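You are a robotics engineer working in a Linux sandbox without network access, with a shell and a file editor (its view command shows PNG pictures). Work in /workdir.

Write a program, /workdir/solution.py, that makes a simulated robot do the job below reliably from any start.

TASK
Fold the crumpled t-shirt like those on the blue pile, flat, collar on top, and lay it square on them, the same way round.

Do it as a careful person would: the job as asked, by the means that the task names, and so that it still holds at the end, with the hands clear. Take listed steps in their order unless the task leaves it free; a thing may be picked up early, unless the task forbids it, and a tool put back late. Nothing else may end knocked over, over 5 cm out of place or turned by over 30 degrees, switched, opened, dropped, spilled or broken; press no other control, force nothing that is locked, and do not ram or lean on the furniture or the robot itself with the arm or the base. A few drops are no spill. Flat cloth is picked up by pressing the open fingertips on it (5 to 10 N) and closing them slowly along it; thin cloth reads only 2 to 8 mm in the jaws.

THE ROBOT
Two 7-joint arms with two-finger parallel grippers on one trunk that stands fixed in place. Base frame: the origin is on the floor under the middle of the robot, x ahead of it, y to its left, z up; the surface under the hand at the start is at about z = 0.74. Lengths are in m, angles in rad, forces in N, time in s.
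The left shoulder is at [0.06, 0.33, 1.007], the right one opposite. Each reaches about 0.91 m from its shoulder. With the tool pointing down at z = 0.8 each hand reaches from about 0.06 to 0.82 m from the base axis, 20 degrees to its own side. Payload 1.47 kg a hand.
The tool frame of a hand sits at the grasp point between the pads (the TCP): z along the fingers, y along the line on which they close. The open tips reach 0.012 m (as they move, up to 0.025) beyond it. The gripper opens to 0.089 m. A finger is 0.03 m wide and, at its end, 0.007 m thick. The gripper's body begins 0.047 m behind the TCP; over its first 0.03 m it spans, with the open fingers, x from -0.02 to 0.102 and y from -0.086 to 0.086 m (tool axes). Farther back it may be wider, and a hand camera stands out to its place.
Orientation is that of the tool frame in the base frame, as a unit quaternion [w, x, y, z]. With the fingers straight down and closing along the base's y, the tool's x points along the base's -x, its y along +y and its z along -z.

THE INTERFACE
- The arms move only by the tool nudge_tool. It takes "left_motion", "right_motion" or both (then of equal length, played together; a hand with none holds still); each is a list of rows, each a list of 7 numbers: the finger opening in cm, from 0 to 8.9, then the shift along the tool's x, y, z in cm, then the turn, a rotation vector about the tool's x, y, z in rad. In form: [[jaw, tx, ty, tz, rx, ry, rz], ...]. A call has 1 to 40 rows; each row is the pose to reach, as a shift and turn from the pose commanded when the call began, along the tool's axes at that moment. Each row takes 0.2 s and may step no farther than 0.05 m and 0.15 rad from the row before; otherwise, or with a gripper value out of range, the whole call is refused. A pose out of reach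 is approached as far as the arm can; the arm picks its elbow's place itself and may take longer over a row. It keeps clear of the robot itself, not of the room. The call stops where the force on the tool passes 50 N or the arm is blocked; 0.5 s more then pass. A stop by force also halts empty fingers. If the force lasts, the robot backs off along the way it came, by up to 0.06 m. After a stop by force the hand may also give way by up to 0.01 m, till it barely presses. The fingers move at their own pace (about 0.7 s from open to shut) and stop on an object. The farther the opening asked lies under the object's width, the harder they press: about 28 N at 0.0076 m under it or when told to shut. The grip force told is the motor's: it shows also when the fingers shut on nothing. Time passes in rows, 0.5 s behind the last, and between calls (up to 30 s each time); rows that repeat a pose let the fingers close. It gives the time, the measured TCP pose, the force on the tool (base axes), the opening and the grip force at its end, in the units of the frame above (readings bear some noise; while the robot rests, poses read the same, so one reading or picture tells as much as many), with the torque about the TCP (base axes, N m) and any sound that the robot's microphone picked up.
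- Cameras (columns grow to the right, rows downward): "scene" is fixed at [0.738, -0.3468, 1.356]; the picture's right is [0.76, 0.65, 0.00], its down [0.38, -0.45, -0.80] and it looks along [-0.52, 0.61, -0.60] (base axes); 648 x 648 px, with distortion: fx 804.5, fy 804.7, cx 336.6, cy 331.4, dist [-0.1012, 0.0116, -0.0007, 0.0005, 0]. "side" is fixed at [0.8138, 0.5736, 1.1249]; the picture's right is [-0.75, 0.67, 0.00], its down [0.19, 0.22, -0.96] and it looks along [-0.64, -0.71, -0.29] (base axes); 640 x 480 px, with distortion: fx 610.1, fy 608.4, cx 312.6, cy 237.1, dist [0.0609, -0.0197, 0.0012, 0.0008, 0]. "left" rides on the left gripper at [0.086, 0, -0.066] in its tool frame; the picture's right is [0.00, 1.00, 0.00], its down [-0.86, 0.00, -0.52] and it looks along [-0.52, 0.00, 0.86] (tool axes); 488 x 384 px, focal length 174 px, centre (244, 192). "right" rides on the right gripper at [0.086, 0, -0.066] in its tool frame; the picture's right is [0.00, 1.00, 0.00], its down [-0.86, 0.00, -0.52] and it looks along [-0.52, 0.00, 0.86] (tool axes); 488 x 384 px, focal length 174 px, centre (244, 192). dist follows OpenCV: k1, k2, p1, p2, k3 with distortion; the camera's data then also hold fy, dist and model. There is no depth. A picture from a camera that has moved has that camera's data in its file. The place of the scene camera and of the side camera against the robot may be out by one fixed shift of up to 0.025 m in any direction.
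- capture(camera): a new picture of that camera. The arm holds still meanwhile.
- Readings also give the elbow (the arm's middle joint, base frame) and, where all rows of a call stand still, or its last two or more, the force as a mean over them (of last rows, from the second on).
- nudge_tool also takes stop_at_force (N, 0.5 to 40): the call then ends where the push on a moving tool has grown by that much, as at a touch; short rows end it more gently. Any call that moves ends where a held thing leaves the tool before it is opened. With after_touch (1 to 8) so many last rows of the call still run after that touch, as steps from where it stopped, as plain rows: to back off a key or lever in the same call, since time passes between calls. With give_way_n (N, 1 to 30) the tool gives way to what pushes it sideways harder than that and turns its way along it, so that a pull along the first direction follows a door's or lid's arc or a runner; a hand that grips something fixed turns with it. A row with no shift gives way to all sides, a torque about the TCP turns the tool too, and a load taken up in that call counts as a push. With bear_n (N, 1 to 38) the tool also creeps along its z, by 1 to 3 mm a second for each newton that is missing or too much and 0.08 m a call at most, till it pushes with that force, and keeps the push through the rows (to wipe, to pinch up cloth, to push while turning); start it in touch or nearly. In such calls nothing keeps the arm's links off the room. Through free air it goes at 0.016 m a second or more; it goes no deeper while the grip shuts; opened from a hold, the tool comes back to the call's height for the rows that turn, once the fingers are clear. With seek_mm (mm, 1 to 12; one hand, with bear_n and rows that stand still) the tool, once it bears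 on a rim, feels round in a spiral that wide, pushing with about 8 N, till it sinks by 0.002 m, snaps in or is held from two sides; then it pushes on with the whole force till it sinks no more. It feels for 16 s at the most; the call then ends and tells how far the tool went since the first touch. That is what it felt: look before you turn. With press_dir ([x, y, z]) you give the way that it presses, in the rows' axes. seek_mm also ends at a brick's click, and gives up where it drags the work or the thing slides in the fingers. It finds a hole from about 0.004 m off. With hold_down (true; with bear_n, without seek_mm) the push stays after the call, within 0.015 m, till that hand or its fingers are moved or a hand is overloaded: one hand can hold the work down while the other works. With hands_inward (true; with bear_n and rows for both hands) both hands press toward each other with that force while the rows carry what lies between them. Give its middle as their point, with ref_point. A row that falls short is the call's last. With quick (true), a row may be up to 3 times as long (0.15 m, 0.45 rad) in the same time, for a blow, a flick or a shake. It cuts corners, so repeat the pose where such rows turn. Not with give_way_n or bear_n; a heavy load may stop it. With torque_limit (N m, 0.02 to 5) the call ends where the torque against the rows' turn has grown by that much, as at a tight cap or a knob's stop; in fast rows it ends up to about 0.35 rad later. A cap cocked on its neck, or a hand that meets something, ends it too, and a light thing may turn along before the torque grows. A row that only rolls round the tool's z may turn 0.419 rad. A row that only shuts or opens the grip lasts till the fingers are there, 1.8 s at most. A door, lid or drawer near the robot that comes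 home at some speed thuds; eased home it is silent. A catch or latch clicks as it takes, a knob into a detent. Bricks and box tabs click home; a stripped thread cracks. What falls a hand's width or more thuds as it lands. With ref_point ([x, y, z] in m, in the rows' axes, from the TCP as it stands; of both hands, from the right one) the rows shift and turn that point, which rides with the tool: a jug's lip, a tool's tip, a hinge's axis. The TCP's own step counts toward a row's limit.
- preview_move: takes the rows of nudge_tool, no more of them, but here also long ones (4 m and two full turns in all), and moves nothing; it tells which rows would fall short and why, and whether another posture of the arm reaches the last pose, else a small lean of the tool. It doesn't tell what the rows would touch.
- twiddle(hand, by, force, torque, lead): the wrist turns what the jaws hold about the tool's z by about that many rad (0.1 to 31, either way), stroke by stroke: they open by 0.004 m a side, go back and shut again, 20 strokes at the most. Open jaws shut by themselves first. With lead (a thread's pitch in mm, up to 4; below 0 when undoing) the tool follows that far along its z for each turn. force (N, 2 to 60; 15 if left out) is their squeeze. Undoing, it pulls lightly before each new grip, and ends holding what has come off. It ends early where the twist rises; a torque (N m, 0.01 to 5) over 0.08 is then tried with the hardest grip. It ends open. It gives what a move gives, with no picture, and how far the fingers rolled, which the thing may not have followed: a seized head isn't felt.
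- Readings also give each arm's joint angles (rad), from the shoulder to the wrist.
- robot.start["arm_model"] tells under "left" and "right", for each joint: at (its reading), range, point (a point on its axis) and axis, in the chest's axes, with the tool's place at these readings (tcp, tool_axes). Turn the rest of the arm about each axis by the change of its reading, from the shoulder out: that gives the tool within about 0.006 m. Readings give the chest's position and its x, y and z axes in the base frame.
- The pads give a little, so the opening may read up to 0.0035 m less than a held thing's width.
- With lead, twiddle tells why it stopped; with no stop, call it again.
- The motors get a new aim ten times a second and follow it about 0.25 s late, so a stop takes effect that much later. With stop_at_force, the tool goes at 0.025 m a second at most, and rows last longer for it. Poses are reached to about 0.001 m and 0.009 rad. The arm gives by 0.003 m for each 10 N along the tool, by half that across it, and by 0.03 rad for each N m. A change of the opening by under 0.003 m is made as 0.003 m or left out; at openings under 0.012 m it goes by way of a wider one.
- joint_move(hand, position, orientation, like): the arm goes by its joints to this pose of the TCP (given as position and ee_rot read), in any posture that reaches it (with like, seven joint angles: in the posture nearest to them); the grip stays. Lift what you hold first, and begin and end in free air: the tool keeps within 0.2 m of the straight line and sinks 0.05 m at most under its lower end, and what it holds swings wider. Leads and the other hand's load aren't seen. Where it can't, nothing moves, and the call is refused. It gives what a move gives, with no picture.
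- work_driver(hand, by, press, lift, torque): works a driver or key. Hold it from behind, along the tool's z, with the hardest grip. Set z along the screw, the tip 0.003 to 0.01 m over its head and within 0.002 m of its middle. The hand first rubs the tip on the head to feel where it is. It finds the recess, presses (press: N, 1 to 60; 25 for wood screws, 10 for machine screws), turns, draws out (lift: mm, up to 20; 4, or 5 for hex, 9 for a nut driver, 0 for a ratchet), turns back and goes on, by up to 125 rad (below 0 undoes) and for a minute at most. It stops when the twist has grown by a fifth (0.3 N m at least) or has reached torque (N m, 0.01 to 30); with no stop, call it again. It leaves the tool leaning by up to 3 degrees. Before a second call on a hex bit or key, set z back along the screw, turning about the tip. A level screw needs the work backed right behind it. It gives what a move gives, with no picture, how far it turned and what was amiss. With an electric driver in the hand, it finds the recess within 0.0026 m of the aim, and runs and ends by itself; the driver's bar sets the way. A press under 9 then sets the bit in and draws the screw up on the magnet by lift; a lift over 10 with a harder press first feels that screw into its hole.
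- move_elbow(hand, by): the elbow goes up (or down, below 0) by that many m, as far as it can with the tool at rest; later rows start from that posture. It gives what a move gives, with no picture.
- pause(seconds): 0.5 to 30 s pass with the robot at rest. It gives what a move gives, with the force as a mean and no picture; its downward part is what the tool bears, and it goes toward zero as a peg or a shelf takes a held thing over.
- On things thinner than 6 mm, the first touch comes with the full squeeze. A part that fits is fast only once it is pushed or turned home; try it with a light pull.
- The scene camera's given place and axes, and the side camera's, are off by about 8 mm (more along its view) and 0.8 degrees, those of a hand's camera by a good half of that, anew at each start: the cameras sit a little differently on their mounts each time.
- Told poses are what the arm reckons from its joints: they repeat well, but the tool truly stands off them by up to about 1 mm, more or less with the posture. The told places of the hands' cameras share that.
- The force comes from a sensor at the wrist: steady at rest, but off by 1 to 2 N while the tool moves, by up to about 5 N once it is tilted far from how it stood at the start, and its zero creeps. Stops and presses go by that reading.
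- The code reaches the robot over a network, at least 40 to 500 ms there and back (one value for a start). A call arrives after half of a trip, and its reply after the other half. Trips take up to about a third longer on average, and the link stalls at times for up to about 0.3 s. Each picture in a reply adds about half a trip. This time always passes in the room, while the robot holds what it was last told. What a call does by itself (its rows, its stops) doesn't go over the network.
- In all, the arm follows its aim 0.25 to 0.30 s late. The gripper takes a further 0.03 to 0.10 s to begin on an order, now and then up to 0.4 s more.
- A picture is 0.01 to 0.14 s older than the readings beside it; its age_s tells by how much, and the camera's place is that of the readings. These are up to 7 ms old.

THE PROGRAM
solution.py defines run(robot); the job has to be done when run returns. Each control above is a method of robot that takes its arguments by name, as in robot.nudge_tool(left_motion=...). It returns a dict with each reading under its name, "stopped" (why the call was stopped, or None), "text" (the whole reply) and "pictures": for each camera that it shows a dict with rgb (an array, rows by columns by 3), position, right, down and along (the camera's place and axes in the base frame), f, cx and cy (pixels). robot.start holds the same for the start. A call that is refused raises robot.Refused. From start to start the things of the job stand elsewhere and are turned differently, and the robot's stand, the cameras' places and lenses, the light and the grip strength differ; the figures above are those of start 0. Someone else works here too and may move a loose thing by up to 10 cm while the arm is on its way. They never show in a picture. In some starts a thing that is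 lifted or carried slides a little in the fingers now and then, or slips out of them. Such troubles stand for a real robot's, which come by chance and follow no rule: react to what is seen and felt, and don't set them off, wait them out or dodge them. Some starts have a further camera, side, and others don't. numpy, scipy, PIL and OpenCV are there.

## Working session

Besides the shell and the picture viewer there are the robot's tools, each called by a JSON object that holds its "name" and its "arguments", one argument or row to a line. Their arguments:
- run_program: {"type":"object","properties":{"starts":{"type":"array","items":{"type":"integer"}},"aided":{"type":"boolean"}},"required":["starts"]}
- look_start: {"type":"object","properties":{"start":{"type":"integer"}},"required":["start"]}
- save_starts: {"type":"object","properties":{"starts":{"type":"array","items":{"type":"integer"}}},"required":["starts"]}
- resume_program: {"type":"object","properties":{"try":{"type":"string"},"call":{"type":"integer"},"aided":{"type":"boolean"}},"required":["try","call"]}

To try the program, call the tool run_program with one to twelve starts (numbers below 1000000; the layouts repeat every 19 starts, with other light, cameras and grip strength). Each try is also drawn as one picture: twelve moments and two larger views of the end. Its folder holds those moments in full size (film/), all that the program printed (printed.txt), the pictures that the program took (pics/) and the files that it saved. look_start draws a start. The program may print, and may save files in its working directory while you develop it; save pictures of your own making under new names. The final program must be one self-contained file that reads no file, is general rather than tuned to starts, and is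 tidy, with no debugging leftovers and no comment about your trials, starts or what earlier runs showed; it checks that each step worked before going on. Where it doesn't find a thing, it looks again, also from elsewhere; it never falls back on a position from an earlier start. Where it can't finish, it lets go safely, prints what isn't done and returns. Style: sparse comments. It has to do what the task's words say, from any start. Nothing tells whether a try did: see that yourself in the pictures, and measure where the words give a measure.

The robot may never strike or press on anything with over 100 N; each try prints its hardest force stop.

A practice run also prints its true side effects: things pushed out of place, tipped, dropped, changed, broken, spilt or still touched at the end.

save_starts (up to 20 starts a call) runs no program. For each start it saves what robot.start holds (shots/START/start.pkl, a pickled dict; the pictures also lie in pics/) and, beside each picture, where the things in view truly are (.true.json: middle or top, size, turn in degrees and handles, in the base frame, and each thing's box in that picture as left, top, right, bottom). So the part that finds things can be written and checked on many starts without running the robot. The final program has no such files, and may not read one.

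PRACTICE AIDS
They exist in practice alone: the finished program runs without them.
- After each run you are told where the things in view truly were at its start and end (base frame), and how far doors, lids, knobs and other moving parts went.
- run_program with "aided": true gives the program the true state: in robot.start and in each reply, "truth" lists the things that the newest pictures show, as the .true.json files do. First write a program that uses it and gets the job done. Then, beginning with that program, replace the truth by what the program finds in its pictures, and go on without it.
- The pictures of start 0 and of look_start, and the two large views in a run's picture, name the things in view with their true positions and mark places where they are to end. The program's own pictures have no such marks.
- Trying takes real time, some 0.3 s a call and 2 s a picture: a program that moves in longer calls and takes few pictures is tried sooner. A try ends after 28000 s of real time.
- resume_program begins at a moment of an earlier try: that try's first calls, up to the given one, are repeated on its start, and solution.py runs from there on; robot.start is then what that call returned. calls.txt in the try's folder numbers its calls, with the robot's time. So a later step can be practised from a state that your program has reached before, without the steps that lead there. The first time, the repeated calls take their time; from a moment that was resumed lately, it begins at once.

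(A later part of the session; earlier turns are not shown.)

```bash
cd /workdir; cat src/p/5_job.py
```

```text
PILE_TOP = 0.779
DIAGONAL = 0.66
SQUARE = vec((1, 1), (-1, 1), (-1, -1), (1, -1))


class Job:
    ALONG = True
    STACK = (5.0, 6)
    WAIST = (0.012, 4.0, 6)

    def __init__(self, robot):
        self.hands = Hands(robot)
        self.pile = self.home = None
        self.shirt_y = 0.0
        self.rounds = 0

    # Looking

    def survey(self):
        hands = self.hands
        self.rest(LEFT)
        for y in (0.0, -0.3, -0.55):
            view = hands.view(RIGHT, hands.pose(RIGHT, vec(0.28, y, 1.32), tool(0, 0.4)))
            box = self.lone_pile(view)
            if box and box.frame.origin[1] > y - 0.45:
                break
        if not box:
            raise Trouble("no pile of folded shirts found")
        self.pile = box.frame
        self.measure_table(view)
        self.calibrate(view, box.outline)
        self.measure_table(view)
        box = self.lone_pile(self.view_pile()) or box
        self.pile = self.home = Frame(box.frame.origin, box.frame.angle + np.pi * (box.notch(-1) > box.notch(1) + 0.004))
        self.shape, self.size = self.pile.local(box.outline), vec(box.length, box.width) + 0.007

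    def lone_pile(self, view):
        boxes = [Oblong(outline, 0.0) for outline in outlines(view.cloth(PILE_TOP - 0.01), 0.07)]
        boxes = [box for box in boxes if box.fill > 0.88 and view.emblem(box.outline, PILE_TOP)[1] > 0.001]
        return max(boxes, key=lambda box: box.fill, default=None)

    def measure_table(self, view):
        wood = outlines(cv2.morphologyEx(view.wood(), cv2.MORPH_OPEN, disc(5)))
        if not wood:
            raise Trouble("no table found")
        table = resampled(cv2.convexHull(wood[0].astype(np.float32))[:, 0])[0]
        offset = table - self.pile.origin
        self.near = np.median(table[(offset[:, 0] < 0) & (np.abs(offset[:, 1] - 0.2) < 0.3), 0])
        self.right_end = self.hands.wall = table[np.abs(offset[:, 0]) < 0.1, 1].min()

    def calibrate(self, view, outline):
        hands = self.hands
        mark = at(view.emblem(outline, PILE_TOP)[0], PILE_TOP)
        window = mark[:2] + 0.09 * SQUARE
        sightings = [(view, view.pixel(mark))]
        slant = 0.9 if norm(mark[:2] - hands.arms[RIGHT].shoulder[:2]) > 0.435 else -0.45
        for distance, yaw, tilt, aside in ((0.5, 0, 0.17, 0.2), (0.3, 0, slant, 0), (0.22, 0, 0.17, 0),
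                                           (0.32, 1.0, 0.17, 0.1), (0.32, -1.0, 0.17, -0.1)):
            target = mark + at(aside * unit(yaw + QUARTER), 0)
            view = hands.view(RIGHT, hands.aim(RIGHT, target, distance, tool(yaw, tilt)))
            spot, size = view.emblem(window, PILE_TOP)
            if size > 0.001:
                sightings.append((view, view.pixel(at(spot, PILE_TOP))))
        mount, mark = calibrate(sightings, mark)
        if max(norm(view.pixel(mark) - pixel) for view, pixel in sightings) < 2:
            hands.mounts[RIGHT] = mount

    def view_pile(self):
        return self.hands.view(RIGHT, self.hands.aim(RIGHT, at(self.pile.origin, PILE_TOP), 0.46, tool(-QUARTER, 0.17)))

    def find_pile(self):
        for _ in range(3):
            view, expected = self.view_pile(), self.pile
            found = outlines(view.cloth(PILE_TOP - 0.01), 0.05)
            if found:
                outline = max(found, key=lambda o: depth_in(o, [expected.origin])[0])
                fit = Fit(outline, self.shape, expected.angle + np.arange(-0.6, 0.61, 0.05))
                if fit.agrees() > 0.45:
                    self.pile = fit.frame
                    if norm(fit.frame.origin - expected.origin) < 0.035:
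                        return
        raise Trouble("the pile is not to be seen clearly")

    def rest(self, hand):
        if hand == LEFT:
            self.hands.travel(LEFT, vec(0.27, 0.7, 1.2), tool(0.5))
        else:
            self.hands.travel(RIGHT, vec(0.45, max(-0.4, self.right_end + 0.25), 1.2), tool())

    def beside_pile(self, view, z=TABLE + 0.004):
        """The outline of the cloth that lies on the table apart from the pile."""
        corners = self.pile.world((self.size / 2 + 0.012) * SQUARE)
        shadow = view.eye[:2] + (corners - view.eye[:2]) * (view.eye[2] - z) / (view.eye[2] - PILE_TOP)
        hull = cv2.convexHull(np.vstack([corners, shadow]).astype(np.float32))[:, 0]
        cloth = view.cloth(z) & (1 - filled(hull)) & (GRID[..., 0] > self.near - 0.05)
        found = outlines(cv2.morphologyEx(cloth, cv2.MORPH_OPEN, disc(2)), 0.008)
        return found[0] if found else None

    def find_shirt(self):
        hands = self.hands
        self.rest(LEFT)
        for y in (self.shirt_y, 0.1, -0.4):
            place = vec(self.near + 0.07, np.clip(y, max(-0.4, self.right_end + 0.45), 0.1), 1.32)
            view = hands.view(RIGHT, hands.pose(RIGHT, place, tool(0, 0.4)))
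            outline = self.beside_pile(view)
            if outline is not None:
                self.shirt_y = middle(outline)[1]
                break
        return view, outline

    def look_closely(self, spot, distance):
        self.rest(LEFT)
        view = self.hands.view(RIGHT, self.hands.aim(RIGHT, at(spot, TABLE), distance, tool(0, 0.17)))
        outline = self.beside_pile(view)
        if outline is None:
            raise Trouble("the shirt has gone")
        return view, outline

    # Taking hold and letting go

    def pinch_pose(self, hand, spot, yaw, z):
        """A pose just over the cloth with both fingertips at one height, as near to yaw as can be."""
        arm, options = self.hands.arms[hand], []
        for swing in np.arange(0, 1.5, 0.15):
            for tilt in np.arange(-0.7, 0.71, 0.05):
                R = tool(yaw + np.clip(wrap(arm.bearing(spot) - yaw, QUARTER), -swing, swing), tilt)
                p = at(spot, z + 0.011 + 0.015 * abs(np.sin(tilt))) - FINGERTIP * R[:, 2]
                options.append((100 * arm.strain(p, R) + swing + abs(tilt), p, R))
        return min(options, key=lambda option: option[0])[1:]

    def pinch(self, spots, gap=4.0, press=6, z=TABLE):
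        hands = self.hands
        poses = {hand: self.pinch_pose(hand, spot, yaw, z) for hand, (spot, yaw) in spots.items()}
        for hand in sorted(spots, reverse=True):
            hands.travel(hand, *hands.pose(hand, poses[hand][0] + (0, 0, 0.17), poses[hand][1]))
        hands.follow({hand: [(p + (0, 0, 0.05), R)] for hand, (p, R) in poses.items()}, 0.04, jaw=gap)
        hands.go(poses, 0.025)
        if not hands.reached(poses, 0.02):
            raise Trouble("a hand didn't get to the cloth")
        hands.grip(spots, gap, 0.65 * gap, 0.33 * gap, 0, bear_n=press)
        if not all(map(hands.holds, spots)):
            self.release(spots)
            raise Missed("a pinch caught no cloth")

    def take(self, left, right, then, twists=(0, 0), **options):
        """Pinches both ends of a line that is to be turned to the angle then."""
        angle, spots, flips = QUARTER + wrap(heading(left - right) - QUARTER), {}, {}
        if norm(left - right) < 0.22:
            raise Trouble("the hands would be too close to each other")
        for hand, spot, twist in zip(HANDS, (left, right), twists):
            bearing = self.hands.arms[hand].bearing(spot)
            flips[hand] = min((twist, twist - np.pi), key=lambda f: abs(angle + f - bearing) + abs(then + f + 0.3 * SIDE[hand]))
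            spots[hand] = spot, angle + flips[hand]
        self.pinch(spots, **options)
        return Carry(self.hands, flips)

    def release(self, which=HANDS, gap=3.0):
        hands = self.hands
        hands.grip(which, gap)
        ways = {}
        for hand in which:
            p, R = hands.position(hand) - 0.04 * hands.rotation(hand)[:, 2], hands.rotation(hand)
            ways[hand] = [(p, R), hands.pose(hand, p + (0, 0, 0.12), R)]
        hands.follow(ways, 0.05)

    def slide_pile(self, y):
        """Pushes the pile along the table with the open fingers of the right hand."""
        hands, frame = self.hands, self.pile
        if abs(y - frame.origin[1]) < 0.012:
            return
        way = np.sign(y - frame.origin[1])
        behind = way * (self.size[1] / 2 + 0.013)
        first, last = frame.origin[1] - behind, y - behind
        yaw, tilt = (QUARTER, -0.25) if way < 0 or first < self.right_end + 0.2 else (-QUARTER, 0.0)

        def pose(y, height):
            options = []
            for extra in np.arange(0, 0.5, 0.02):
                R = tool(yaw, tilt + extra * np.sign(yaw * (y - hands.arms[RIGHT].shoulder[1])))
                p = vec(frame.origin[0] + 0.005, y, TABLE + height + 0.015 * abs(R[2, 0])) - 0.012 * R[:, 2]
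                options.append((round(hands.arms[RIGHT].strain(p, R), 3), extra, p, R))
            return min(options, key=lambda option: option[:2])[2:]

        hands.travel(RIGHT, *pose(first - 0.035 * way, 0.2))
        hands.follow({RIGHT: [pose(first - 0.035 * way, 0.06)]}, 0.04, jaw=OPEN)
        hands.follow({RIGHT: [pose(first - 0.035 * way, 0.012)]}, 0.025)
        for height in (0.005, 0.007, 0.009):
            places = np.linspace(hands.position(RIGHT)[1] + 0.015 * way, last, 9)
            hands.follow({RIGHT: [pose(y, height) for y in places]}, 0.02, stop_at_force=12)
            if not hands.state["stopped"]:
                break
        last = hands.position(RIGHT)[1]
        hands.follow({RIGHT: [pose(last - 0.03 * way, 0.012), pose(last - 0.04 * way, 0.18)]})
        self.pile = Frame((frame.origin[0], last + behind), frame.angle)

    # Untangling

    def reaches(self, hand, spot, most=0.82):
        return spot[0] > self.near + 0.005 and norm(spot - self.hands.arms[hand].shoulder[:2]) < most

    def open_cuff(self, view, outline):
        """The hand that is to take a cuff so that the shirt is then drawn out face down, and that cuff."""
        shirt = Shirt(outline)
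        if shirt.shows_collar():
            face = 1 if view.emblem(outline, TABLE)[1] > 0.001 else -1
            for hand in (RIGHT, LEFT):
                side = -face * SIDE[hand]
                spot = shirt.frame.world(CUFF * (1, side))
                if shirt.agrees((0.1, 0.3), (0.3 * side, 0.4 * side), 0.015) > 0.75 and self.reaches(hand, spot):
                    return hand, spot
        return None

    def loose_end(self, outline):
        """A hand, and the place and yaw at which it is to take the shirt's end that points away from the pile."""
        outline = self.look_closely(middle(outline), 0.55)[1]
        m = cv2.moments(outline.astype(np.float32))
        away = heading(middle(outline) - self.pile.origin)
        frame = Frame(middle(outline), away + wrap(np.arctan2(2 * m["mu11"], m["mu20"] - m["mu02"]) / 2 - away, QUARTER))
        local = frame.local(outline)
        if area(outline) < 0.06:
            ends = local[np.argsort(3 * np.abs(local[:, 1] - 0.02) - local[:, 0])] - (0.022, 0)
        else:
            ends = local[np.argsort(-np.abs(local[:, 0] + 0.1 * (-1) ** self.rounds))]
            ends *= 1 - 0.03 / np.linalg.norm(ends, axis=1)[:, None]
        ends = frame.world(ends)
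        for spot in (*ends[depth_in(outline, ends) > 0.005], frame.origin):
            for hand in (RIGHT, LEFT):
                if self.reaches(hand, spot, 0.79):
                    return hand, spot, wrap(frame.angle - QUARTER, QUARTER)
        raise Trouble("the shirt is out of reach")

    def spying(self, hand, target, swing):
        """A level look at target from the hand's own side, with the camera beside the fingers."""
        R = tool(-SIDE[hand] * (QUARTER + swing), QUARTER) @ turn([0, 0, -SIDE[hand] * QUARTER])
        return target - R @ (0.3 * vec(-0.17, 0, 0.985) + CAMERA), R

    def hang(self, hand):
        hands = self.hands
        top = vec(max(self.near + 0.17, 0.46), 0.08 * SIDE[hand], 1.68)
        if hand == LEFT:
            top[1] = max(top[1], self.right_end + 0.64)
        R = tool(-0.4 * SIDE[hand])
        p = hands.position(hand)
        hands.follow({hand: [hands.pose(hand, at(p, max(p[2], 0.9)), hands.rotation(hand)),
                             hands.pose(hand, at((p + top) / 2, max(p[2], 1.15)), R)]})
        hands.follow({hand: [hands.pose(hand, at(top, z), R) for z in (1.35, 1.5, 1.68)]}, 0.07)
        if not hands.holds(hand):
            raise Trouble("the shirt slipped from the hand")
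        hands.travel(OTHER[hand], *self.spying(OTHER[hand], at(top, 0.94), -0.25))
        hands.wait(1.5)

    def lowest_point(self, hand):
        """Where the shirt in the other hand hangs lowest, from two views of this hand's camera."""
        hands = self.hands
        top = hands.position(OTHER[hand])
        tip, sightings = at(top, 0.94), []
        for _ in range(3):
            rays = []
            for swing in (-0.25, 0.35):
                pose = self.spying(hand, at(tip, max(tip[2], 0.94)), swing)
                if norm(pose[0] - hands.position(hand)) > 0.01:
                    hands.go({hand: pose}, 0.08, jaw=OPEN)
                view = hands.view(hand)
                rays.append((view.eye, view.lowest(top)))
            (a, u), (b, v) = rays
            s, t = np.linalg.lstsq(np.c_[u, -v], b - a, rcond=None)[0]
            found = (a + s * u + b + t * v) / 2
            if norm(found[:2] - top[:2]) < 0.2:
                doubt = norm(a + s * u - b - t * v) + 0.15 * abs(found[2] - a[2])
                tip = found
                sightings.append((doubt, *tip))
                if doubt < 0.018:
                    break
        if not sightings:
            raise Trouble("the hanging shirt's lowest corner is not to be made out")
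        return vec(*min(sightings)[1:])

    def catch(self, hand, by_cuff):
        hands = self.hands
        R = tool(-1.4 * SIDE[hand], 1.45)
        for depth in (0.025 if by_cuff else 0.015, 0.025, 0.035):
            tip = self.lowest_point(hand)
            p = at(tip, max(tip[2] + depth, 0.88))
            hands.go({hand: (p - 0.12 * R[:, 2], R)}, 0.11, jaw=OPEN)
            hands.go({hand: (p + 0.005 * R[:, 2], R)}, 0.03)
            hands.grip([hand], 0)
            if hands.holds(hand):
                return norm(hands.position(LEFT) - hands.position(RIGHT))
            hands.go({hand: (p - 0.15 * R[:, 2], R)}, 0.05, jaw=OPEN)
        raise Trouble("the hanging shirt's lowest corner wasn't caught")

    def untangle(self, hand, spot, yaw, by_cuff, z=TABLE):
        """Hangs the shirt between two opposite corners and draws it out on the table."""
        hands = self.hands
        self.rest(OTHER[hand])
        self.pinch({hand: (spot, yaw)}, z=z)
        self.rounds += 1
        self.shirt_y = max(0.0, self.pile.origin[1] + (0.48 if hand == LEFT and by_cuff else 0.54))
        origin = vec(min(self.near + 0.54, 0.79 - 0.2 * self.shirt_y), self.shirt_y, TABLE)
        for last in (False, True):
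            self.hang(hand)
            span = self.catch(OTHER[hand], by_cuff and not last)
            carry = Carry(hands, {LEFT: -np.pi, RIGHT: 0})
            done = last or span > DIAGONAL
            carry.half = span / 2 - 0.05 if done else span / 3
            carry.centre, carry.angle = origin + (-0.33, 0, 0.54), QUARTER
            hands.go(carry.poses(carry.centre, QUARTER, (0, 0)), 0.045)
            if done:
                break
            self.release([hand], OPEN)
            self.rest(hand)
            hand = OTHER[hand]
        carry.half = span / 2 + 0.003
        carry.lay(origin, [(-0.48, 0.48, -0.4), (-0.46, 0.44, -0.4), (-0.33, 0.36, -0.2), (-0.21, 0.25, 0),
                           (-0.11, 0.14, 0), (-0.04, 0.06, 0), (0, 0.025, 0)])
        self.release(gap=5.0)

    # Folding

    def shoulders(self, view, outline):
        """The wearer's right and left shoulder, if they lie open and the hands can take them uncrossed."""
        shirt = Shirt(outline)
        face = 1 if view.emblem(outline, TABLE)[1] > 0.001 else -1
        left, right = (shirt.shoulder(-face * SIDE[hand], 0.01 if self.ALONG else 0.013) for hand in HANDS)
        if (shirt.shows_collar() and left is not None and right is not None and left[1] > right[1] + 0.03
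                and self.reaches(LEFT, left) and self.reaches(RIGHT, right)):
            return left, right, face
        return None

    def spread(self, left, right, face):
        """Hangs the shirt by its shoulders and lays it down on its back."""
        if self.ALONG:
            carry = self.take(left, right, QUARTER, [QUARTER + 0.4 * face * SIDE[hand] for hand in HANDS])
        else:
            carry = self.take(left, right, QUARTER, press=10)
        self.shirt_y = max(0.0, self.pile.origin[1] + 0.47)
        end = vec(min(self.near + 0.56, 0.80 - 0.3 * self.shirt_y), self.shirt_y, TABLE)
        run = end[0] - self.near - 0.04
        carry.move([(at(carry.centre, TABLE + 0.28), carry.angle, 0.0), (end + (0.08 - run, 0, 0.65), QUARTER, 0.0)])
        carry.tighten(0.015)
        carry.lay(end, [(-run, 0.62, 0), (0.01 - run, run + 0.02, 0), (-0.25, 0.27, 0), (-0.1, 0.11, 0), (0, 0.02, -0.3)])
        self.release()
        return end[:2] + (SHOULDER[0] - EMBLEM[0], 0)

    def waist(self, spot):
        """Where to pinch both sides of the shirt that lies on its back, for the fold across it."""
        view, outline = self.look_closely(spot - (0.08, 0), 0.52)
        frame = view.lettering(outline, TABLE + 0.004, np.pi)
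        frame = Frame(frame.origin, np.pi + 0.5 * wrap(frame.angle - np.pi))
        down, across = frame.local(resampled(outline, 0.004)[0]).T
        row = self.size[0] - EMBLEM[0] - 0.033
        sides = [side * across[(np.abs(down - row) < 0.02) & (side * across > 0.1)] for side in (-1, 1)]
        if min(map(len, sides)) < 5 or sum(map(np.median, sides)) < 2 * HALF_WIDTH - 0.07:
            raise Trouble("the shirt doesn't lie flat")
        return [frame(row, side * (np.median(edge) - self.WAIST[0])) for side, edge in zip((-1, 1), sides)]

    def halve(self, spot):
        """Lifts the shirt by its waist and lays it down with the lower half underneath."""
        carry = self.take(*self.waist(spot), QUARTER, gap=self.WAIST[1], press=self.WAIST[2])
        self.shirt_y = self.bench_y() + 0.44
        fold = vec(self.near + 0.05, self.shirt_y, TABLE)
        carry.move([(carry.centre + (0.08, 0, 0.2), carry.angle, 0.0),
                    (vec(fold[0] + 0.36, carry.centre[1], TABLE + 0.42), QUARTER, 0.0),
                    (fold + (0.41, 0, 0.40), QUARTER, 0.0)])
        carry.tighten(0.025)
        carry.lay(fold, [(0.41, 0.375, 0), (0.27, 0.265, 0), (0.13, 0.14, 0), (0.04, 0.05, 0.2), (0, 0.02, 0.3)])
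        self.release()
        return fold[:2] + (self.size[0] - EMBLEM[0], 0)

    def bench_y(self):
        """Where both hands reach over the pile, and over the shirt beside it."""
        return min(-0.10 - 0.65 * (self.near - 0.18), self.home.origin[1] + 0.56)

    def halved_frame(self, spot):
        """The frame of the shirt folded in half, and how far down its fold lies, and how aslant."""
        view, outline = self.look_closely(spot - (0, 0.06), 0.5)
        frame = view.lettering(outline, TABLE + 0.008, np.pi)
        down, across = frame.local(resampled(outline, 0.004)[0]).T
        fold = (down > 0.1) & (np.abs(across) < 0.17)
        if np.count_nonzero(fold) < 40:
            raise Trouble("the fold is not to be seen")
        slope, below = np.polyfit(across[fold], down[fold], 1)
        frame = Frame(frame.origin, frame.angle - slope / 2)
        return Frame(frame.world(-EMBLEM), frame.angle), EMBLEM[0] + below, slope

    def stack(self, spot):
        """Lifts the halved shirt by the line of one side fold and lowers it onto the pile in an S."""
        self.rest(LEFT)
        self.slide_pile(self.bench_y())
        self.find_pile()
        frame, length, slant = self.halved_frame(spot)
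        width, pile = self.size[1], self.pile
        low = length + slant * width / 4 - 0.013
        high = np.clip(2 * length - LENGTH + slant * width + 0.055, 0.06, low - 0.225)
        angle = pile.angle + np.pi
        carry = self.take(frame(low, width / 2), frame(high, width / 2), angle, z=TABLE + 0.002, gap=self.STACK[0], press=self.STACK[1])
        edge = at(pile(length / 2 + 0.003 - (low + high) / 2, width / 2), PILE_TOP)
        apart = vec(-0.35, 0.35)
        carry.move([(carry.centre + (0, 0.06, 0.25), carry.angle, 0.0),
                    (at(carry.centre, PILE_TOP + 0.53), angle, apart),
                    (edge + at(-0.2 * pile.axes[1], 0.53), angle, apart)])
        carry.tighten(0.012)
        self.hands.wait(1.0)
        carry.lay(edge, [(-0.19, 0.50, apart), (-0.055, 0.38, apart), (0.03, 0.29, apart), (0, 0.255, apart),
                         (-0.15, 0.13, apart), (0.045 - width, 0.05, (-0.1, 0.35)), (-width, 0.02, (0, 0.35))])
        self.release()

    def make_room(self):
        park = max(-0.25, self.right_end + 0.27)
        if self.pile.origin[1] > park + 0.03:
            self.slide_pile(park)

    def put_down(self):
        """Lowers whatever a hand still holds onto the table beside the pile, and lets go."""
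        hands = self.hands
        holders = [hand for hand in HANDS if hands.holds(hand)]
        self.shirt_y = max(0.0, self.pile.origin[1] + 0.45)
        if len(holders) == 2:
            lower = min(holders, key=lambda hand: hands.position(hand)[2])
            slack = hands.position(OTHER[lower]) - hands.position(lower)
            hands.go({lower: (hands.position(lower) + 0.03 * slack / norm(slack), hands.rotation(lower))}, 0.03)
            holders.remove(lower)
        free = [hand for hand in HANDS if hand not in holders]
        hands.jaws.update({hand: 0 for hand in holders})
        self.release(free, 5.0)
        for hand in free:
            self.rest(hand)
        for hand in holders:
            p, R = hands.position(hand), tool(hands.arms[hand].bearing(vec(0.5, self.shirt_y)))
            place = vec(self.near + 0.22, self.shirt_y)
            hands.go({hand: hands.pose(hand, at(p, max(p[2], 1.3)), hands.rotation(hand))}, 0.045)
            hands.travel(hand, *hands.pose(hand, at(place, 1.45), R))
            hands.follow({hand: [hands.pose(hand, at(place, 1.0), R), hands.pose(hand, at(place + (0.1, 0), 0.86), R)]})
            self.release([hand], 5.0)
            self.rest(hand)
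```

```bash
cd /workdir; cat src/p/2_vision.py src/p/3_shirt.py src/p/4_carry.py src/p/dev.py src/p/e8.py
```

```text
CELL = 0.002
CORNER = vec(0.0, -1.3)
GRID = np.stack(np.meshgrid(np.arange(0, 1.2, CELL), np.arange(0, 2.6, CELL), indexing="ij"), -1) + CORNER
FREE_ROWS = 212


def disc(radius):
    return cv2.getStructuringElement(cv2.MORPH_ELLIPSE, (2 * radius + 1,) * 2)


def outlines(mask, least=0.004):
    """The outer outlines in a plan, anticlockwise, the largest first."""
    found = cv2.findContours(mask.astype(np.uint8), cv2.RETR_EXTERNAL, cv2.CHAIN_APPROX_NONE)[0]
    found = [c[:, 0, ::-1] * CELL + CORNER for c in found]
    return sorted((c if area(c) > 0 else c[::-1] for c in found if abs(area(c)) > least),
                  key=area, reverse=True)


def area(outline):
    return cv2.contourArea(outline.astype(np.float32), True)


def middle(outline):
    m = cv2.moments(outline.astype(np.float32))
    return vec(m["m10"], m["m01"]) / m["m00"]


def filled(outline):
    cells = np.round((outline - CORNER)[:, ::-1] / CELL).astype(np.int32)
    return cv2.fillPoly(np.zeros(GRID.shape[:2], np.uint8), [cells], 1)


def depth_in(outline, points):
    polygon = outline.astype(np.float32)
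    return np.array([cv2.pointPolygonTest(polygon, (float(x), float(y)), True) for x, y in points])


def resampled(outline, step=0.006):
    """Evenly spaced points of an anticlockwise outline, and the outward normals there."""
    closed = np.vstack([outline, outline[:1]])
    length = np.r_[0, np.cumsum(np.linalg.norm(np.diff(closed, axis=0), axis=1))]
    marks = np.arange(0, length[-1], step)
    points = np.array([np.interp(marks, length, column) for column in closed.T]).T
    chords = np.roll(points, -2, 0) - np.roll(points, 2, 0)
    chords /= np.linalg.norm(chords, axis=1)[:, None] + 1e-9
    return points, chords[:, ::-1] * (1, -1)


class View:
    def __init__(self, picture, mount):
        self.picture = picture
        self.place(mount)
        self.rgb = cv2.GaussianBlur(picture["rgb"].astype(np.float32), (0, 0), 0.6) + 4
        self.blueness = np.log(self.rgb[..., 2] / self.rgb[..., 0])

    def place(self, mount):
        axes = np.array([self.picture[name] for name in ("right", "down", "along")]).T
        self.eye = np.array(self.picture["position"]) + axes @ mount[:3]
        self.axes = axes @ turn(mount[3:])
        self.centre, self.focal = vec(self.picture["cx"], self.picture["cy"]), self.picture["f"]

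    def pixel(self, points):
        seen = (points - self.eye) @ self.axes
        return self.centre + self.focal * seen[..., :2] / np.maximum(seen[..., 2:], 1e-3)

    def plan(self, image, z):
        """The image as a map of the plane at height z; zero where it isn't seen."""
        pixels = self.pixel(np.dstack([GRID, np.full(GRID.shape[:2], z)])).astype(np.float32)
        return cv2.remap(image[:FREE_ROWS], np.clip(pixels, -9, 999), None, cv2.INTER_LINEAR)

    def cloth(self, z):
        blueness = self.plan(self.blueness, z)
        sure = cv2.morphologyEx((blueness > 0.3).astype(np.uint8), cv2.MORPH_OPEN, disc(1))
        return cv2.dilate(sure, disc(3)) & (blueness > 0.02)

    def wood(self):
        limit = min(-0.05, np.percentile(self.blueness[:FREE_ROWS], 20) + 0.18)
        return (self.plan(self.blueness, TABLE) < limit).astype(np.uint8)

    def lowest(self, top):
        """The ray to the lowest point of the cloth that hangs from top."""
        blue, grey = self.blueness[:FREE_ROWS] > 0.3, self.rgb[:FREE_ROWS].mean(2)
        if not blue.any():
            raise Trouble("no cloth hangs from the hand")
        cloth = (blue | (grey < 1.2 * np.median(grey[blue]))).astype(np.uint8)
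        cloth = cv2.morphologyEx(cloth, cv2.MORPH_OPEN, disc(2)) & cv2.dilate(blue.astype(np.uint8), disc(12))
        rows, columns = np.indices(cloth.shape)
        rays = np.dstack([(columns - self.centre[0]) / self.focal, (rows - self.centre[1]) / self.focal,
                          np.ones(cloth.shape)]) @ self.axes.T
        offset = top[:2] - self.eye[:2]
        spots = self.eye + rays * (offset @ offset / np.maximum(rays[..., :2] @ offset, 1e-3))[..., None]
        cloth &= np.linalg.norm(spots[..., :2] - top[:2], axis=-1) < 0.2
        labels = cv2.connectedComponents(cloth)[1]
        counts = np.bincount(labels[(labels > 0) & (spots[..., 2] > self.eye[2] + 0.05)], minlength=1)
        if counts.max() < 100:
            raise Trouble("no cloth hangs from the hand")
        spots = spots[labels == counts.argmax()]
        ray = spots[spots[:, 2] < spots[:, 2].min() + 0.012].mean(0) - (0, 0, 0.008) - self.eye
        return ray / norm(ray)

    def emblem(self, outline, z):
        """The middle and the area of the yellow print within an outline."""
        inside = cv2.erode(filled(outline), disc(8))
        weight = np.clip(0.1 - self.plan(self.blueness, z), 0, 0.7) * inside
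        size = np.count_nonzero(weight > 0.4) * CELL ** 2
        return np.tensordot(weight, GRID, 2) / (weight.sum() + 1e-9), size

    def lettering(self, outline, z, angle):
        """A frame on the yellow print, its x down the shirt as the lines of the print tell."""
        centre, size = self.emblem(outline, z)
        if size < 0.002:
            raise Trouble("the shirt's front doesn't show")
        red, inside = self.plan(self.rgb[..., 0], z), cv2.erode(filled(outline), disc(8)) > 0
        inside &= np.linalg.norm(GRID - centre, axis=-1) < 0.11
        weights = np.clip(red[inside] / np.median(red[inside]) - 1.5, 0, 2)

        def sharpness(angle):
            profile = np.histogram((GRID[inside] - centre) @ unit(angle), 440, (-0.11, 0.11), weights=weights)[0]
            return np.sum(cv2.GaussianBlur(profile, (0, 0), 4) ** 2)

        return Frame(centre, max(angle + np.arange(-0.35, 0.35, 0.005), key=sharpness))


class Oblong:
    """The oblong that fits an outline; its frame's x points to the end nearest to angle."""

    def __init__(self, outline, angle):
        points, normals = resampled(outline, 0.004)
        box = cv2.minAreaRect((1000 * outline).astype(np.float32))
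        angle += wrap(np.radians(box[2]) - angle, QUARTER / 2)
        for _ in range(3):
            frame = Frame(middle(outline), angle)
            local, facing = frame.local(points), normals @ frame.axes.T
            sides = [local[(way * facing[:, 1] > 0.9) & (way * local[:, 1] > 0)] for way in (-1, 1)]
            sides = [side for side in sides if len(side) > 10]
            angle += np.mean([np.arctan(np.polyfit(*side.T, 1)[0]) for side in sides] or [0])
        low, high = local.min(0), local.max(0)
        if len(sides) == 2:
            low[1], high[1] = (np.median(side[:, 1]) for side in sides)
        self.frame = Frame(frame.world((low + high) / 2), frame.angle)
        self.outline, (self.length, self.width) = outline, high - low
        self.fill = area(outline) / (self.length * self.width)

    def notch(self, end):
        """How deep the outline dips in the middle of one end, as it does at a collar."""
        x, y = (self.frame.local(self.outline) * (end, 1)).T
        centre = x[(np.abs(y) < 0.02) & (x > 0)]
        return x[np.abs(y) < 0.1].max() - centre.max() if len(centre) else 0.0


def calibrate(sightings, guess):
    """How a hand's camera sits on its mount, from its views of one mark."""
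    def misses(values):
        for view, _ in sightings:
            view.place(values[:6])
        errors = [(view.pixel(values[6:]) - pixel) / 0.4 for view, pixel in sightings]
        return np.r_[np.ravel(errors), values[:3] / 0.004, values[3:6] / 0.006]

    values = least_squares(misses, np.r_[np.zeros(6), guess], loss="soft_l1", x_scale=0.005).x
    misses(values)
    return values[:6], values[6:]


# Half a shirt from the front: down from the collar's top, and across towards the wearer's left.
HALF_SHIRT = np.array([(0.678, 0.0), (0.678, 0.235), (0.28, 0.24), (0.293, 0.286), (0.18, 0.364), (0.148, 0.345),
                       (0.10, 0.275), (0.062, 0.207), (0.002, 0.076), (0.019, 0.04), (0.022, 0.0)])
SHOULDER, CUFF, EMBLEM = vec(0.078, 0.19), vec(0.182, 0.338), vec(0.197, 0.0)
LENGTH, HALF_WIDTH = HALF_SHIRT[1]
SHIRT = np.vstack([HALF_SHIRT, HALF_SHIRT[-2:0:-1] * (1, -1)])


class Fit:
    """A pattern, laid where its edge agrees best with an outline."""

    def __init__(self, outline, pattern, angles):
        self.outline = outline
        self.points, self.normals = resampled(outline)
        self.edge, self.facing = resampled(pattern)
        self.weights = self.weigh()
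        self.tree = cKDTree(np.hstack([self.points, 0.02 * self.normals]))
        self.frame = max((self.refined(frame) for frame in self.guesses(angles)), key=self.score)
        self.misses = self.matches(self.frame)[0]

    def weigh(self):
        return np.ones(len(self.edge))

    def guesses(self, angles):
        votes = []
        for angle in angles:
            axes = Frame((0, 0), angle).axes
            mine, theirs = np.nonzero(self.facing @ axes @ self.normals.T > 0.975)
            cells = np.round((self.points[theirs] - self.edge[mine] @ axes + 2) / 0.012).astype(int)
            tally = np.zeros((400, 400), np.float32)
            np.add.at(tally, tuple(cells.T), self.weights[mine])
            tally = cv2.blur(tally, (2, 2))
            best = np.unravel_index(tally.argmax(), tally.shape)
            votes.append((tally[best], angle, (vec(*best) - 0.5) * 0.012 - 2))
        return [Frame(origin, angle) for _, angle, origin in sorted(votes, key=lambda v: -v[0])[:20]]

    def matches(self, frame):
        return self.tree.query(np.hstack([frame.world(self.edge), 0.02 * self.facing @ frame.axes]))

    def refined(self, frame):
        for reach in (0.02, 0.015, 0.012, 0.01, 0.008, 0.008, 0.008, 0.008):
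            misses, nearest = self.matches(frame)
            weights = np.sqrt(self.weights) * np.exp(-0.5 * (misses / reach) ** 2)
            arms, normals = self.edge @ frame.axes, self.normals[nearest]
            rows = np.c_[normals, arms[:, 0] * normals[:, 1] - arms[:, 1] * normals[:, 0]] * weights[:, None]
            gaps = np.sum((self.points[nearest] - frame.origin - arms) * normals, 1) * weights
            step = np.linalg.solve(rows.T @ rows + 0.01 * np.eye(3), rows.T @ gaps)
            frame = Frame(frame.origin + step[:2], frame.angle + step[2])
        return frame

    def score(self, frame):
        return self.weights @ np.exp(-0.5 * (self.matches(frame)[0] / 0.008) ** 2)

    def agrees(self, down=(-1, 1), across=(-1, 1), within=0.012):
        """The share of the pattern's edge in this window along which the outline runs."""
        window = np.all((self.edge >= (down[0], min(across))) & (self.edge <= (down[1], max(across))), 1)
        return float(np.mean(self.misses[window] < within))


class Shirt(Fit):
    """The shirt in an outline; the frame is between the collar's points, with its x towards the hem."""

    def __init__(self, outline):
        super().__init__(outline, SHIRT, np.arange(0, 2 * np.pi, 0.05))

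    def weigh(self):
        return np.where(self.edge[:, 0] < 0.08, 2.0, 1.0)

    def score(self, frame):
        return super().score(frame) - 0.5 * np.count_nonzero(depth_in(SHIRT, frame.local(self.points)) < -0.025)

    def shows_collar(self):
        return self.agrees((-0.01, 0.05), (-0.16, 0.16)) > 0.7 and self.score(self.frame) > 120

    def shoulder(self, side, inset):
        """Where to pinch a shoulder, or None if it doesn't lie open."""
        local = self.frame.local(self.points) * (1, side)
        edge = local[(np.abs(local[:, 1] - SHOULDER[1]) < 0.015) & (np.abs(local[:, 0] - 0.055) < 0.03), 0]
        return self.frame(np.median(edge) + inset, side * SHOULDER[1]) if len(edge) > 2 else None


FINGERTIP = 0.02


class Carry:
    """Both hands with a line of cloth between them.

    The angle is that of the line, from the right hand to the left. Ahead is a
    quarter turn clockwise from it, and a positive tip points the fingers that way.
    """

    def __init__(self, hands, flips):
        self.hands, self.flips, self.tips = hands, flips, np.zeros(2)
        left, right = self.grips()
        self.centre, self.angle, self.half = (left + right) / 2, heading(left - right), norm(left - right) / 2

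    def grips(self):
        return [self.hands.position(h) + FINGERTIP * self.hands.rotation(h)[:, 2] for h in HANDS]

    def poses(self, centre, angle, tips):
        line, poses = at(unit(angle), 0), {}
        for hand, tip in zip(HANDS, tips):
            p = centre + SIDE[hand] * self.half * line
            R = self.hands.arms[hand].eased(p + (0, 0, 0.01), turn(-tip * line) @ tool(angle + self.flips[hand]))
            poses[hand] = p - FINGERTIP * R[:, 2], R
        return poses

    def move(self, stations, **options):
        ways = {hand: [] for hand in HANDS}
        for centre, angle, tips in stations:
            shift, swing, lean = centre - self.centre, wrap(angle - self.angle), tips - self.tips
            count = int(max(1, abs(swing) // 0.2, norm(shift) // 0.1))
            for u in np.arange(1, count + 1) / count:
                poses = self.poses(self.centre + u * shift, self.angle + u * swing, self.tips + u * lean)
                for hand in HANDS:
                    ways[hand].append(poses[hand])
            self.centre, self.angle, self.tips = centre, self.angle + swing, self.tips + lean
        self.hands.follow(ways, **options)
        if not all(map(self.hands.holds, HANDS)):
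            raise Slipped("the shirt slipped from a hand")
        if not (self.hands.state["stopped"] or self.hands.reached(poses, 0.03)):
            raise Trouble("an arm fell short")

    def tighten(self, most):
        self.half += most
        self.move([(self.centre, self.angle, self.tips)], step=0.01, stop_at_force=1.5)
        left, right = self.grips()
        self.half = norm(left - right) / 2 - 0.002

    def lay(self, origin, path, **options):
        """The path's stations are: distance ahead of the origin, height over it, tip."""
        ahead = unit(self.angle - QUARTER)
        self.move([(origin + at(d * ahead, z), self.angle, np.array(tip)) for d, z, tip in path], **options)



# ---------------------------------------------------------------- dev harness
import os, time, pickle, sys, traceback
LOGF = open('log.txt', 'a')
def log(*a):
    print(*[np.round(x, 3).tolist() if isinstance(x, (np.ndarray, float, np.floating)) else x for x in a], file=LOGF, flush=True)
class Spy:
    def __init__(s, robot):
        s.r = robot; s.start = dict(robot.start); s.Refused = robot.Refused; s.n = 0; s.t0 = time.time(); s.truth = robot.start.get('truth'); s.tag = ''
        if 'arm_model' not in s.start: s.start['arm_model'] = pickle.load(open('/workdir/shots/0/start.pkl', 'rb'))['arm_model']
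        s.st = s.start
    def __getattr__(s, name):
        def call(**k):
            f = sys._getframe(1); names = []
            while f and len(names) < 9:
                if f.f_code.co_name not in ('play', 'follow', 'go', 'view', 'call', 'move', 'run', 'grip', 'wait', 'travel', 'attempt', 'work') and f.f_code.co_filename == call.__code__.co_filename: names.append(f.f_code.co_name)
                f = f.f_back
            who = '<'.join(names[:3])
            try: r = getattr(s.r, name)(**k)
            except s.Refused as e: log('REFUSED', name, who, str(e)[:200]); raise
            s.n += 1
            if name == 'capture':
                s.truth = r.get('truth'); cam = k['camera']
                pickle.dump((r['pictures'][cam], s.truth, {a: b for a, b in s.st.items() if a not in ('pictures', 'text', 'arm_model')}, getattr(s, 'mounts', {}).get(cam)), open(f'cap_{s.n:03d}_{cam}_{s.tag or names[0]}.pkl', 'wb'))
                log(f'#{s.n} capture {cam} {who}')
                for t in s.truth or []:
                    if t['name'] == 'blue t-shirt': log('     truth', t['own_corners'], t['neck'], t['lies_open'], t['top_z'], t.get('size'), t.get('yaw'))
                    elif 'folded' in t['name'] and t['centre'][2] > 0.76: log('     pile', t['centre'], t['yaw'])
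                return r
            if name == 'preview_move': log('   preview', r['text'][:200]); return r
            opts = {a: b for a, b in k.items() if 'motion' not in a and a not in ('position', 'orientation', 'like')}
            rows = len(k.get('left_motion') or k.get('right_motion') or [])
            log(f"#{s.n} t={r['time']} real={time.time()-s.t0:.0f} {name[:5]}{rows} {who} {opts}", 'STOP ' + r['stopped'][:110] if r['stopped'] else '')
            for h in HANDS:
                m = k.get(h + '_motion')
                if m or k.get('hand') == h:
                    R0 = Rotation.from_quat(np.roll(s.st[h + '_ee_rot'], -1)).as_matrix()
                    goal = np.array(s.st[h + '_position']) + R0 @ np.array(m[-1][1:4]) / 100 if m else np.array(k.get('position', r[h + '_position']))
                    e = norm(goal - r[h + '_position'])
                    log('    ', h, np.array(r[h + '_position']), f'ERR={e:.3f}' if e > 0.012 and not r['stopped'] and 'bear_n' not in k else '', 'F', r[h + '_contact_force'], 'jaw', r[h + '_opening'], np.round(r[h + '_joint angles'], 1).tolist())
            s.st = r
            return r
        return call
def start_number(robot):
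    d = os.getcwd()
    import re; return int(re.search(r'start(\d+)', d)[1]) if 'start' in d else robot.sid
def restore(job, run, sid):
    import re
    line = [l for l in open(f'/workdir/runs/{run}_start{sid}/log.txt') if l.startswith('SURVEY')][0]
    v = [float(x) for x in re.findall(r'-?\d+\.?\d*(?:e-?\d+)?', line)]
    job.near, job.right_end, job.size = v[0], v[1], vec(*v[2:4]); job.hands.wall = v[1]
    job.pile = job.home = Frame(v[4:6], v[6]); job.hands.mounts[RIGHT] = vec(*v[7:13]) / 1000
    import glob
    pic, *_ = pickle.load(open(sorted(glob.glob(f'/workdir/runs/{run}_start{sid}/cap_*_view_pile.pkl'))[0], 'rb'))
    job.shape = job.pile.local(job.lone_pile(View(pic, job.hands.mounts[RIGHT])).outline)
    job.untouched = False
def shirt_truth(spy):
    return [t for t in spy.truth if t['name'] == 'blue t-shirt'][0]
def run(robot):
    sid = start_number(robot); k = (sid // 19) % 12
    spy = Spy(robot); job = Job(spy); spy.mounts = job.hands.mounts; hands = job.hands
    job.ALONG = k % 2 == 0
    job.WAIST = ((0.012, 4.0, 6), (0.016, 4.5, 10))[k // 2 % 2]
    job.STACK = ((5.0, 6), (6.0, 10), (5.0, 12))[k // 4]
    log('variant', k, job.ALONG, job.WAIST, job.STACK)
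    hf = job.halved_frame
    def halved(spot):
        r = hf(spot); log('HALF', r[1], r[2]); return r
    job.halved_frame = halved
    try:
        job.survey(); log('SURVEY', job.near, job.right_end, job.size, job.home.origin, job.home.angle, job.hands.mounts[RIGHT] * 1000)
        for n in range(5):
            if hands.state['time'] > 190: return
            try:
                job.make_room()
                spy.tag = 'open'; view, outline = job.find_shirt(); spy.tag = ''
                spots = job.rounds and job.shoulders(view, outline)
                if not spots:
                    cuff = job.rounds and job.open_cuff(view, outline)
                    if cuff: job.untangle(*cuff, 0.0, True)
                    else: job.untangle(*job.loose_end(outline), not job.rounds)
                    continue
                spot = job.spread(*spots)
                spy.tag = 'flat'; spot = job.halve(spot)
                spy.tag = 'half'; job.stack(spot)
                break
            except Trouble:
                log('TROUBLE', traceback.format_exc()[-300:]); spy.tag = ''
                job.put_down()
        else: return
        job.rest(LEFT)
        spy.tag = 'end'; job.view_pile()
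        spy.tag = 'side'
        for yaw in (-0.5, -1.5): hands.view(RIGHT, hands.aim(RIGHT, at(job.pile.origin, PILE_TOP), 0.36, tool(yaw, 0.8)))
        job.slide_pile(job.home.origin[1])
        spy.tag = 'back'; job.view_pile()
    except Exception:
        log('FAIL', traceback.format_exc()[-400:])
```

```bash
cd /workdir; ls runs | grep ^016; ls runs/016_start1236 | head -60; grep -n -A12 slide_pile runs/016_start1236/log.txt | cut -c1-220 | tail -40
```

```text
016_start1140
016_start1176
016_start1187
016_start1213
016_start1220
016_start1236
016_start1259
016_start1287
016_start1298
016_start1313
016_start1348
016_start1356
calls.txt
cap_003_right_survey.pkl
cap_005_right_calibrate.pkl
cap_007_right_calibrate.pkl
cap_009_right_calibrate.pkl
cap_011_right_calibrate.pkl
cap_013_right_calibrate.pkl
cap_015_right_view_pile.pkl
cap_017_right_open.pkl
cap_019_right_look_closely.pkl
cap_028_left_lowest_point.pkl
cap_030_left_lowest_point.pkl
cap_040_right_open.pkl
cap_053_right_flat.pkl
cap_071_right_half.pkl
cap_073_right_half.pkl
cap_087_right_end.pkl
cap_089_right_side.pkl
cap_091_right_side.pkl
cap_100_right_back.pkl
film
film.png
log.txt
pics
printed.txt
solution.py
156-     right [0.453, -0.463, 0.952]  F [0.2, 0.0, 0.1] jaw 0.03 [-0.3, -0.2, -0.0, 2.3, -0.0, 1.0, 1.2]
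157:#66 t=168.1 real=1320 nudge4 slide_pile<stack {} 
158-     right [0.454, -0.463, 0.812]  F [0.3, -0.1, 0.0] jaw 0.089 [-0.3, 0.1, -0.0, 2.4, 0.0, 0.6, 1.2]
159:#67 t=169.6 real=1322 nudge2 slide_pile<stack {} 
160-     right [0.454, -0.463, 0.764]  F [0.4, -0.1, 0.2] jaw 0.089 [-0.3, 0.2, -0.0, 2.4, 0.0, 0.5, 1.2]
161:#68 t=177.8 real=1339 nudge10 slide_pile<stack {'stop_at_force': 12} 
162-     right [0.453, -0.281, 0.758]  F [0.4, -2.4, 1.7] jaw 0.089 [0.0, 0.2, 0.1, 2.5, -0.0, 0.4, 1.7]
163:#69 t=180.5 real=1344 nudge5 slide_pile<stack {} 
164-     right [0.454, -0.322, 0.931]  F [0.0, -0.3, -0.3] jaw 0.089 [-0.0, -0.2, 0.1, 2.4, 0.0, 1.0, 1.6]
165-#70 t=183.7 real=1347 joint0 view_pile<find_pile<stack {'hand': 'right'} 
166-     right [0.449, -0.055, 1.159]  F [0.2, -0.4, -0.5] jaw 0.089 [0.7, 0.2, 0.0, 1.3, -0.1, 1.8, 2.2]
167-#71 capture right view_pile<find_pile<stack
168-     truth [[0.578, 0.552, 0.742], [0.562, 0.077, 0.742], [0.423, 0.044, 0.741], [0.456, 0.548, 0.741]] [0.602, 0.3, 0.75] 0.51 0.774 None None
169-     pile [0.452, -0.124, 0.769] -89.0
170-#72 t=186.7 real=1352 joint0 look_closely<halved_frame<halved {'hand': 'right'} 
171-     right [0.329, 0.196, 1.149]  F [-0.1, -0.1, -0.1] jaw 0.089 [1.1, 0.2, 0.0, 1.3, -0.2, 1.4, 1.2]
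172-#73 capture right look_closely<halved_frame<halved
173-     truth [[0.578, 0.552, 0.742], [0.562, 0.077, 0.742], [0.423, 0.044, 0.741], [0.456, 0.548, 0.741]] [0.602, 0.3, 0.75] 0.51 0.774 None None
174-HALF 0.342 0.018
175-#74 t=190.1 real=1356 joint0 pinch<take<stack {'hand': 'right'} 
--
221:#92 t=241.9 real=1814 joint0 slide_pile {'hand': 'right'} 
222-     right [0.452, 0.068, 0.956]  F [0.0, 0.1, 0.0] jaw 0.03 [0.8, 0.5, 0.0, 1.4, -0.2, 1.4, -0.7]
223:#93 t=243.8 real=1816 nudge4 slide_pile {} 
224-     right [0.452, 0.069, 0.814]  F [0.3, -0.1, -0.6] jaw 0.089 [0.8, 0.6, 0.0, 1.6, -0.2, 1.1, -0.6]
225:#94 t=245.0 real=1818 nudge2 slide_pile {} 
226-     right [0.453, 0.068, 0.768]  F [0.1, -0.5, 0.0] jaw 0.089 [0.8, 0.7, 0.0, 1.6, -0.2, 1.0, -0.6]
227:#95 t=248.4 real=1854 nudge10 slide_pile {'stop_at_force': 12} STOP stopped in row 4 (right hand): the force on the tool changed by as much as was asked; the commanded pose now l
228-     right [0.453, 0.02, 0.761]  F [0.0, -0.3, -0.1] jaw 0.089 [0.8, 0.6, 0.0, 1.8, -0.2, 0.9, -0.6]
229:#96 t=250.9 real=1897 nudge7 slide_pile {'stop_at_force': 12} STOP stopped in row 2 (right hand): the force on the tool changed by as much as was asked; the commanded pose now l
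230-     right [0.452, -0.006, 0.764]  F [0.0, 0.0, 0.3] jaw 0.089 [0.7, 0.5, 0.0, 1.9, -0.2, 0.9, -0.6]
231:#97 t=254.3 real=1965 nudge6 slide_pile {'stop_at_force': 12} STOP stopped in row 4 (right hand): the force on the tool changed by as much as was asked; the commanded pose now l
232-     right [0.454, -0.054, 0.769]  F [0.8, -1.5, 1.6] jaw 0.089 [0.7, 0.4, -0.0, 2.0, -0.3, 0.8, -0.7]
233:#98 t=256.3 real=1973 nudge5 slide_pile {} 
234-     right [0.451, -0.012, 0.934]  F [0.3, -0.4, -0.8] jaw 0.089 [0.7, 0.3, 0.1, 1.8, -0.2, 1.3, -0.7]
235-#99 t=260.6 real=1977 joint0 view_pile {'hand': 'right'} 
236-     right [0.448, -0.136, 1.159]  F [0.4, -0.1, 0.0] jaw 0.089 [0.7, -0.0, -0.1, 1.5, -0.2, 1.7, 2.1]
237-#100 capture right view_pile
238-     truth [[0.583, -0.155, 0.781], [0.568, -0.284, 0.783], [0.46, -0.2, 0.797], [0.483, -0.253, 0.78]] [0.616, -0.256, 0.781] 0.29 0.837 None None
239-     pile [0.451, -0.217, 0.769] -91.0
```

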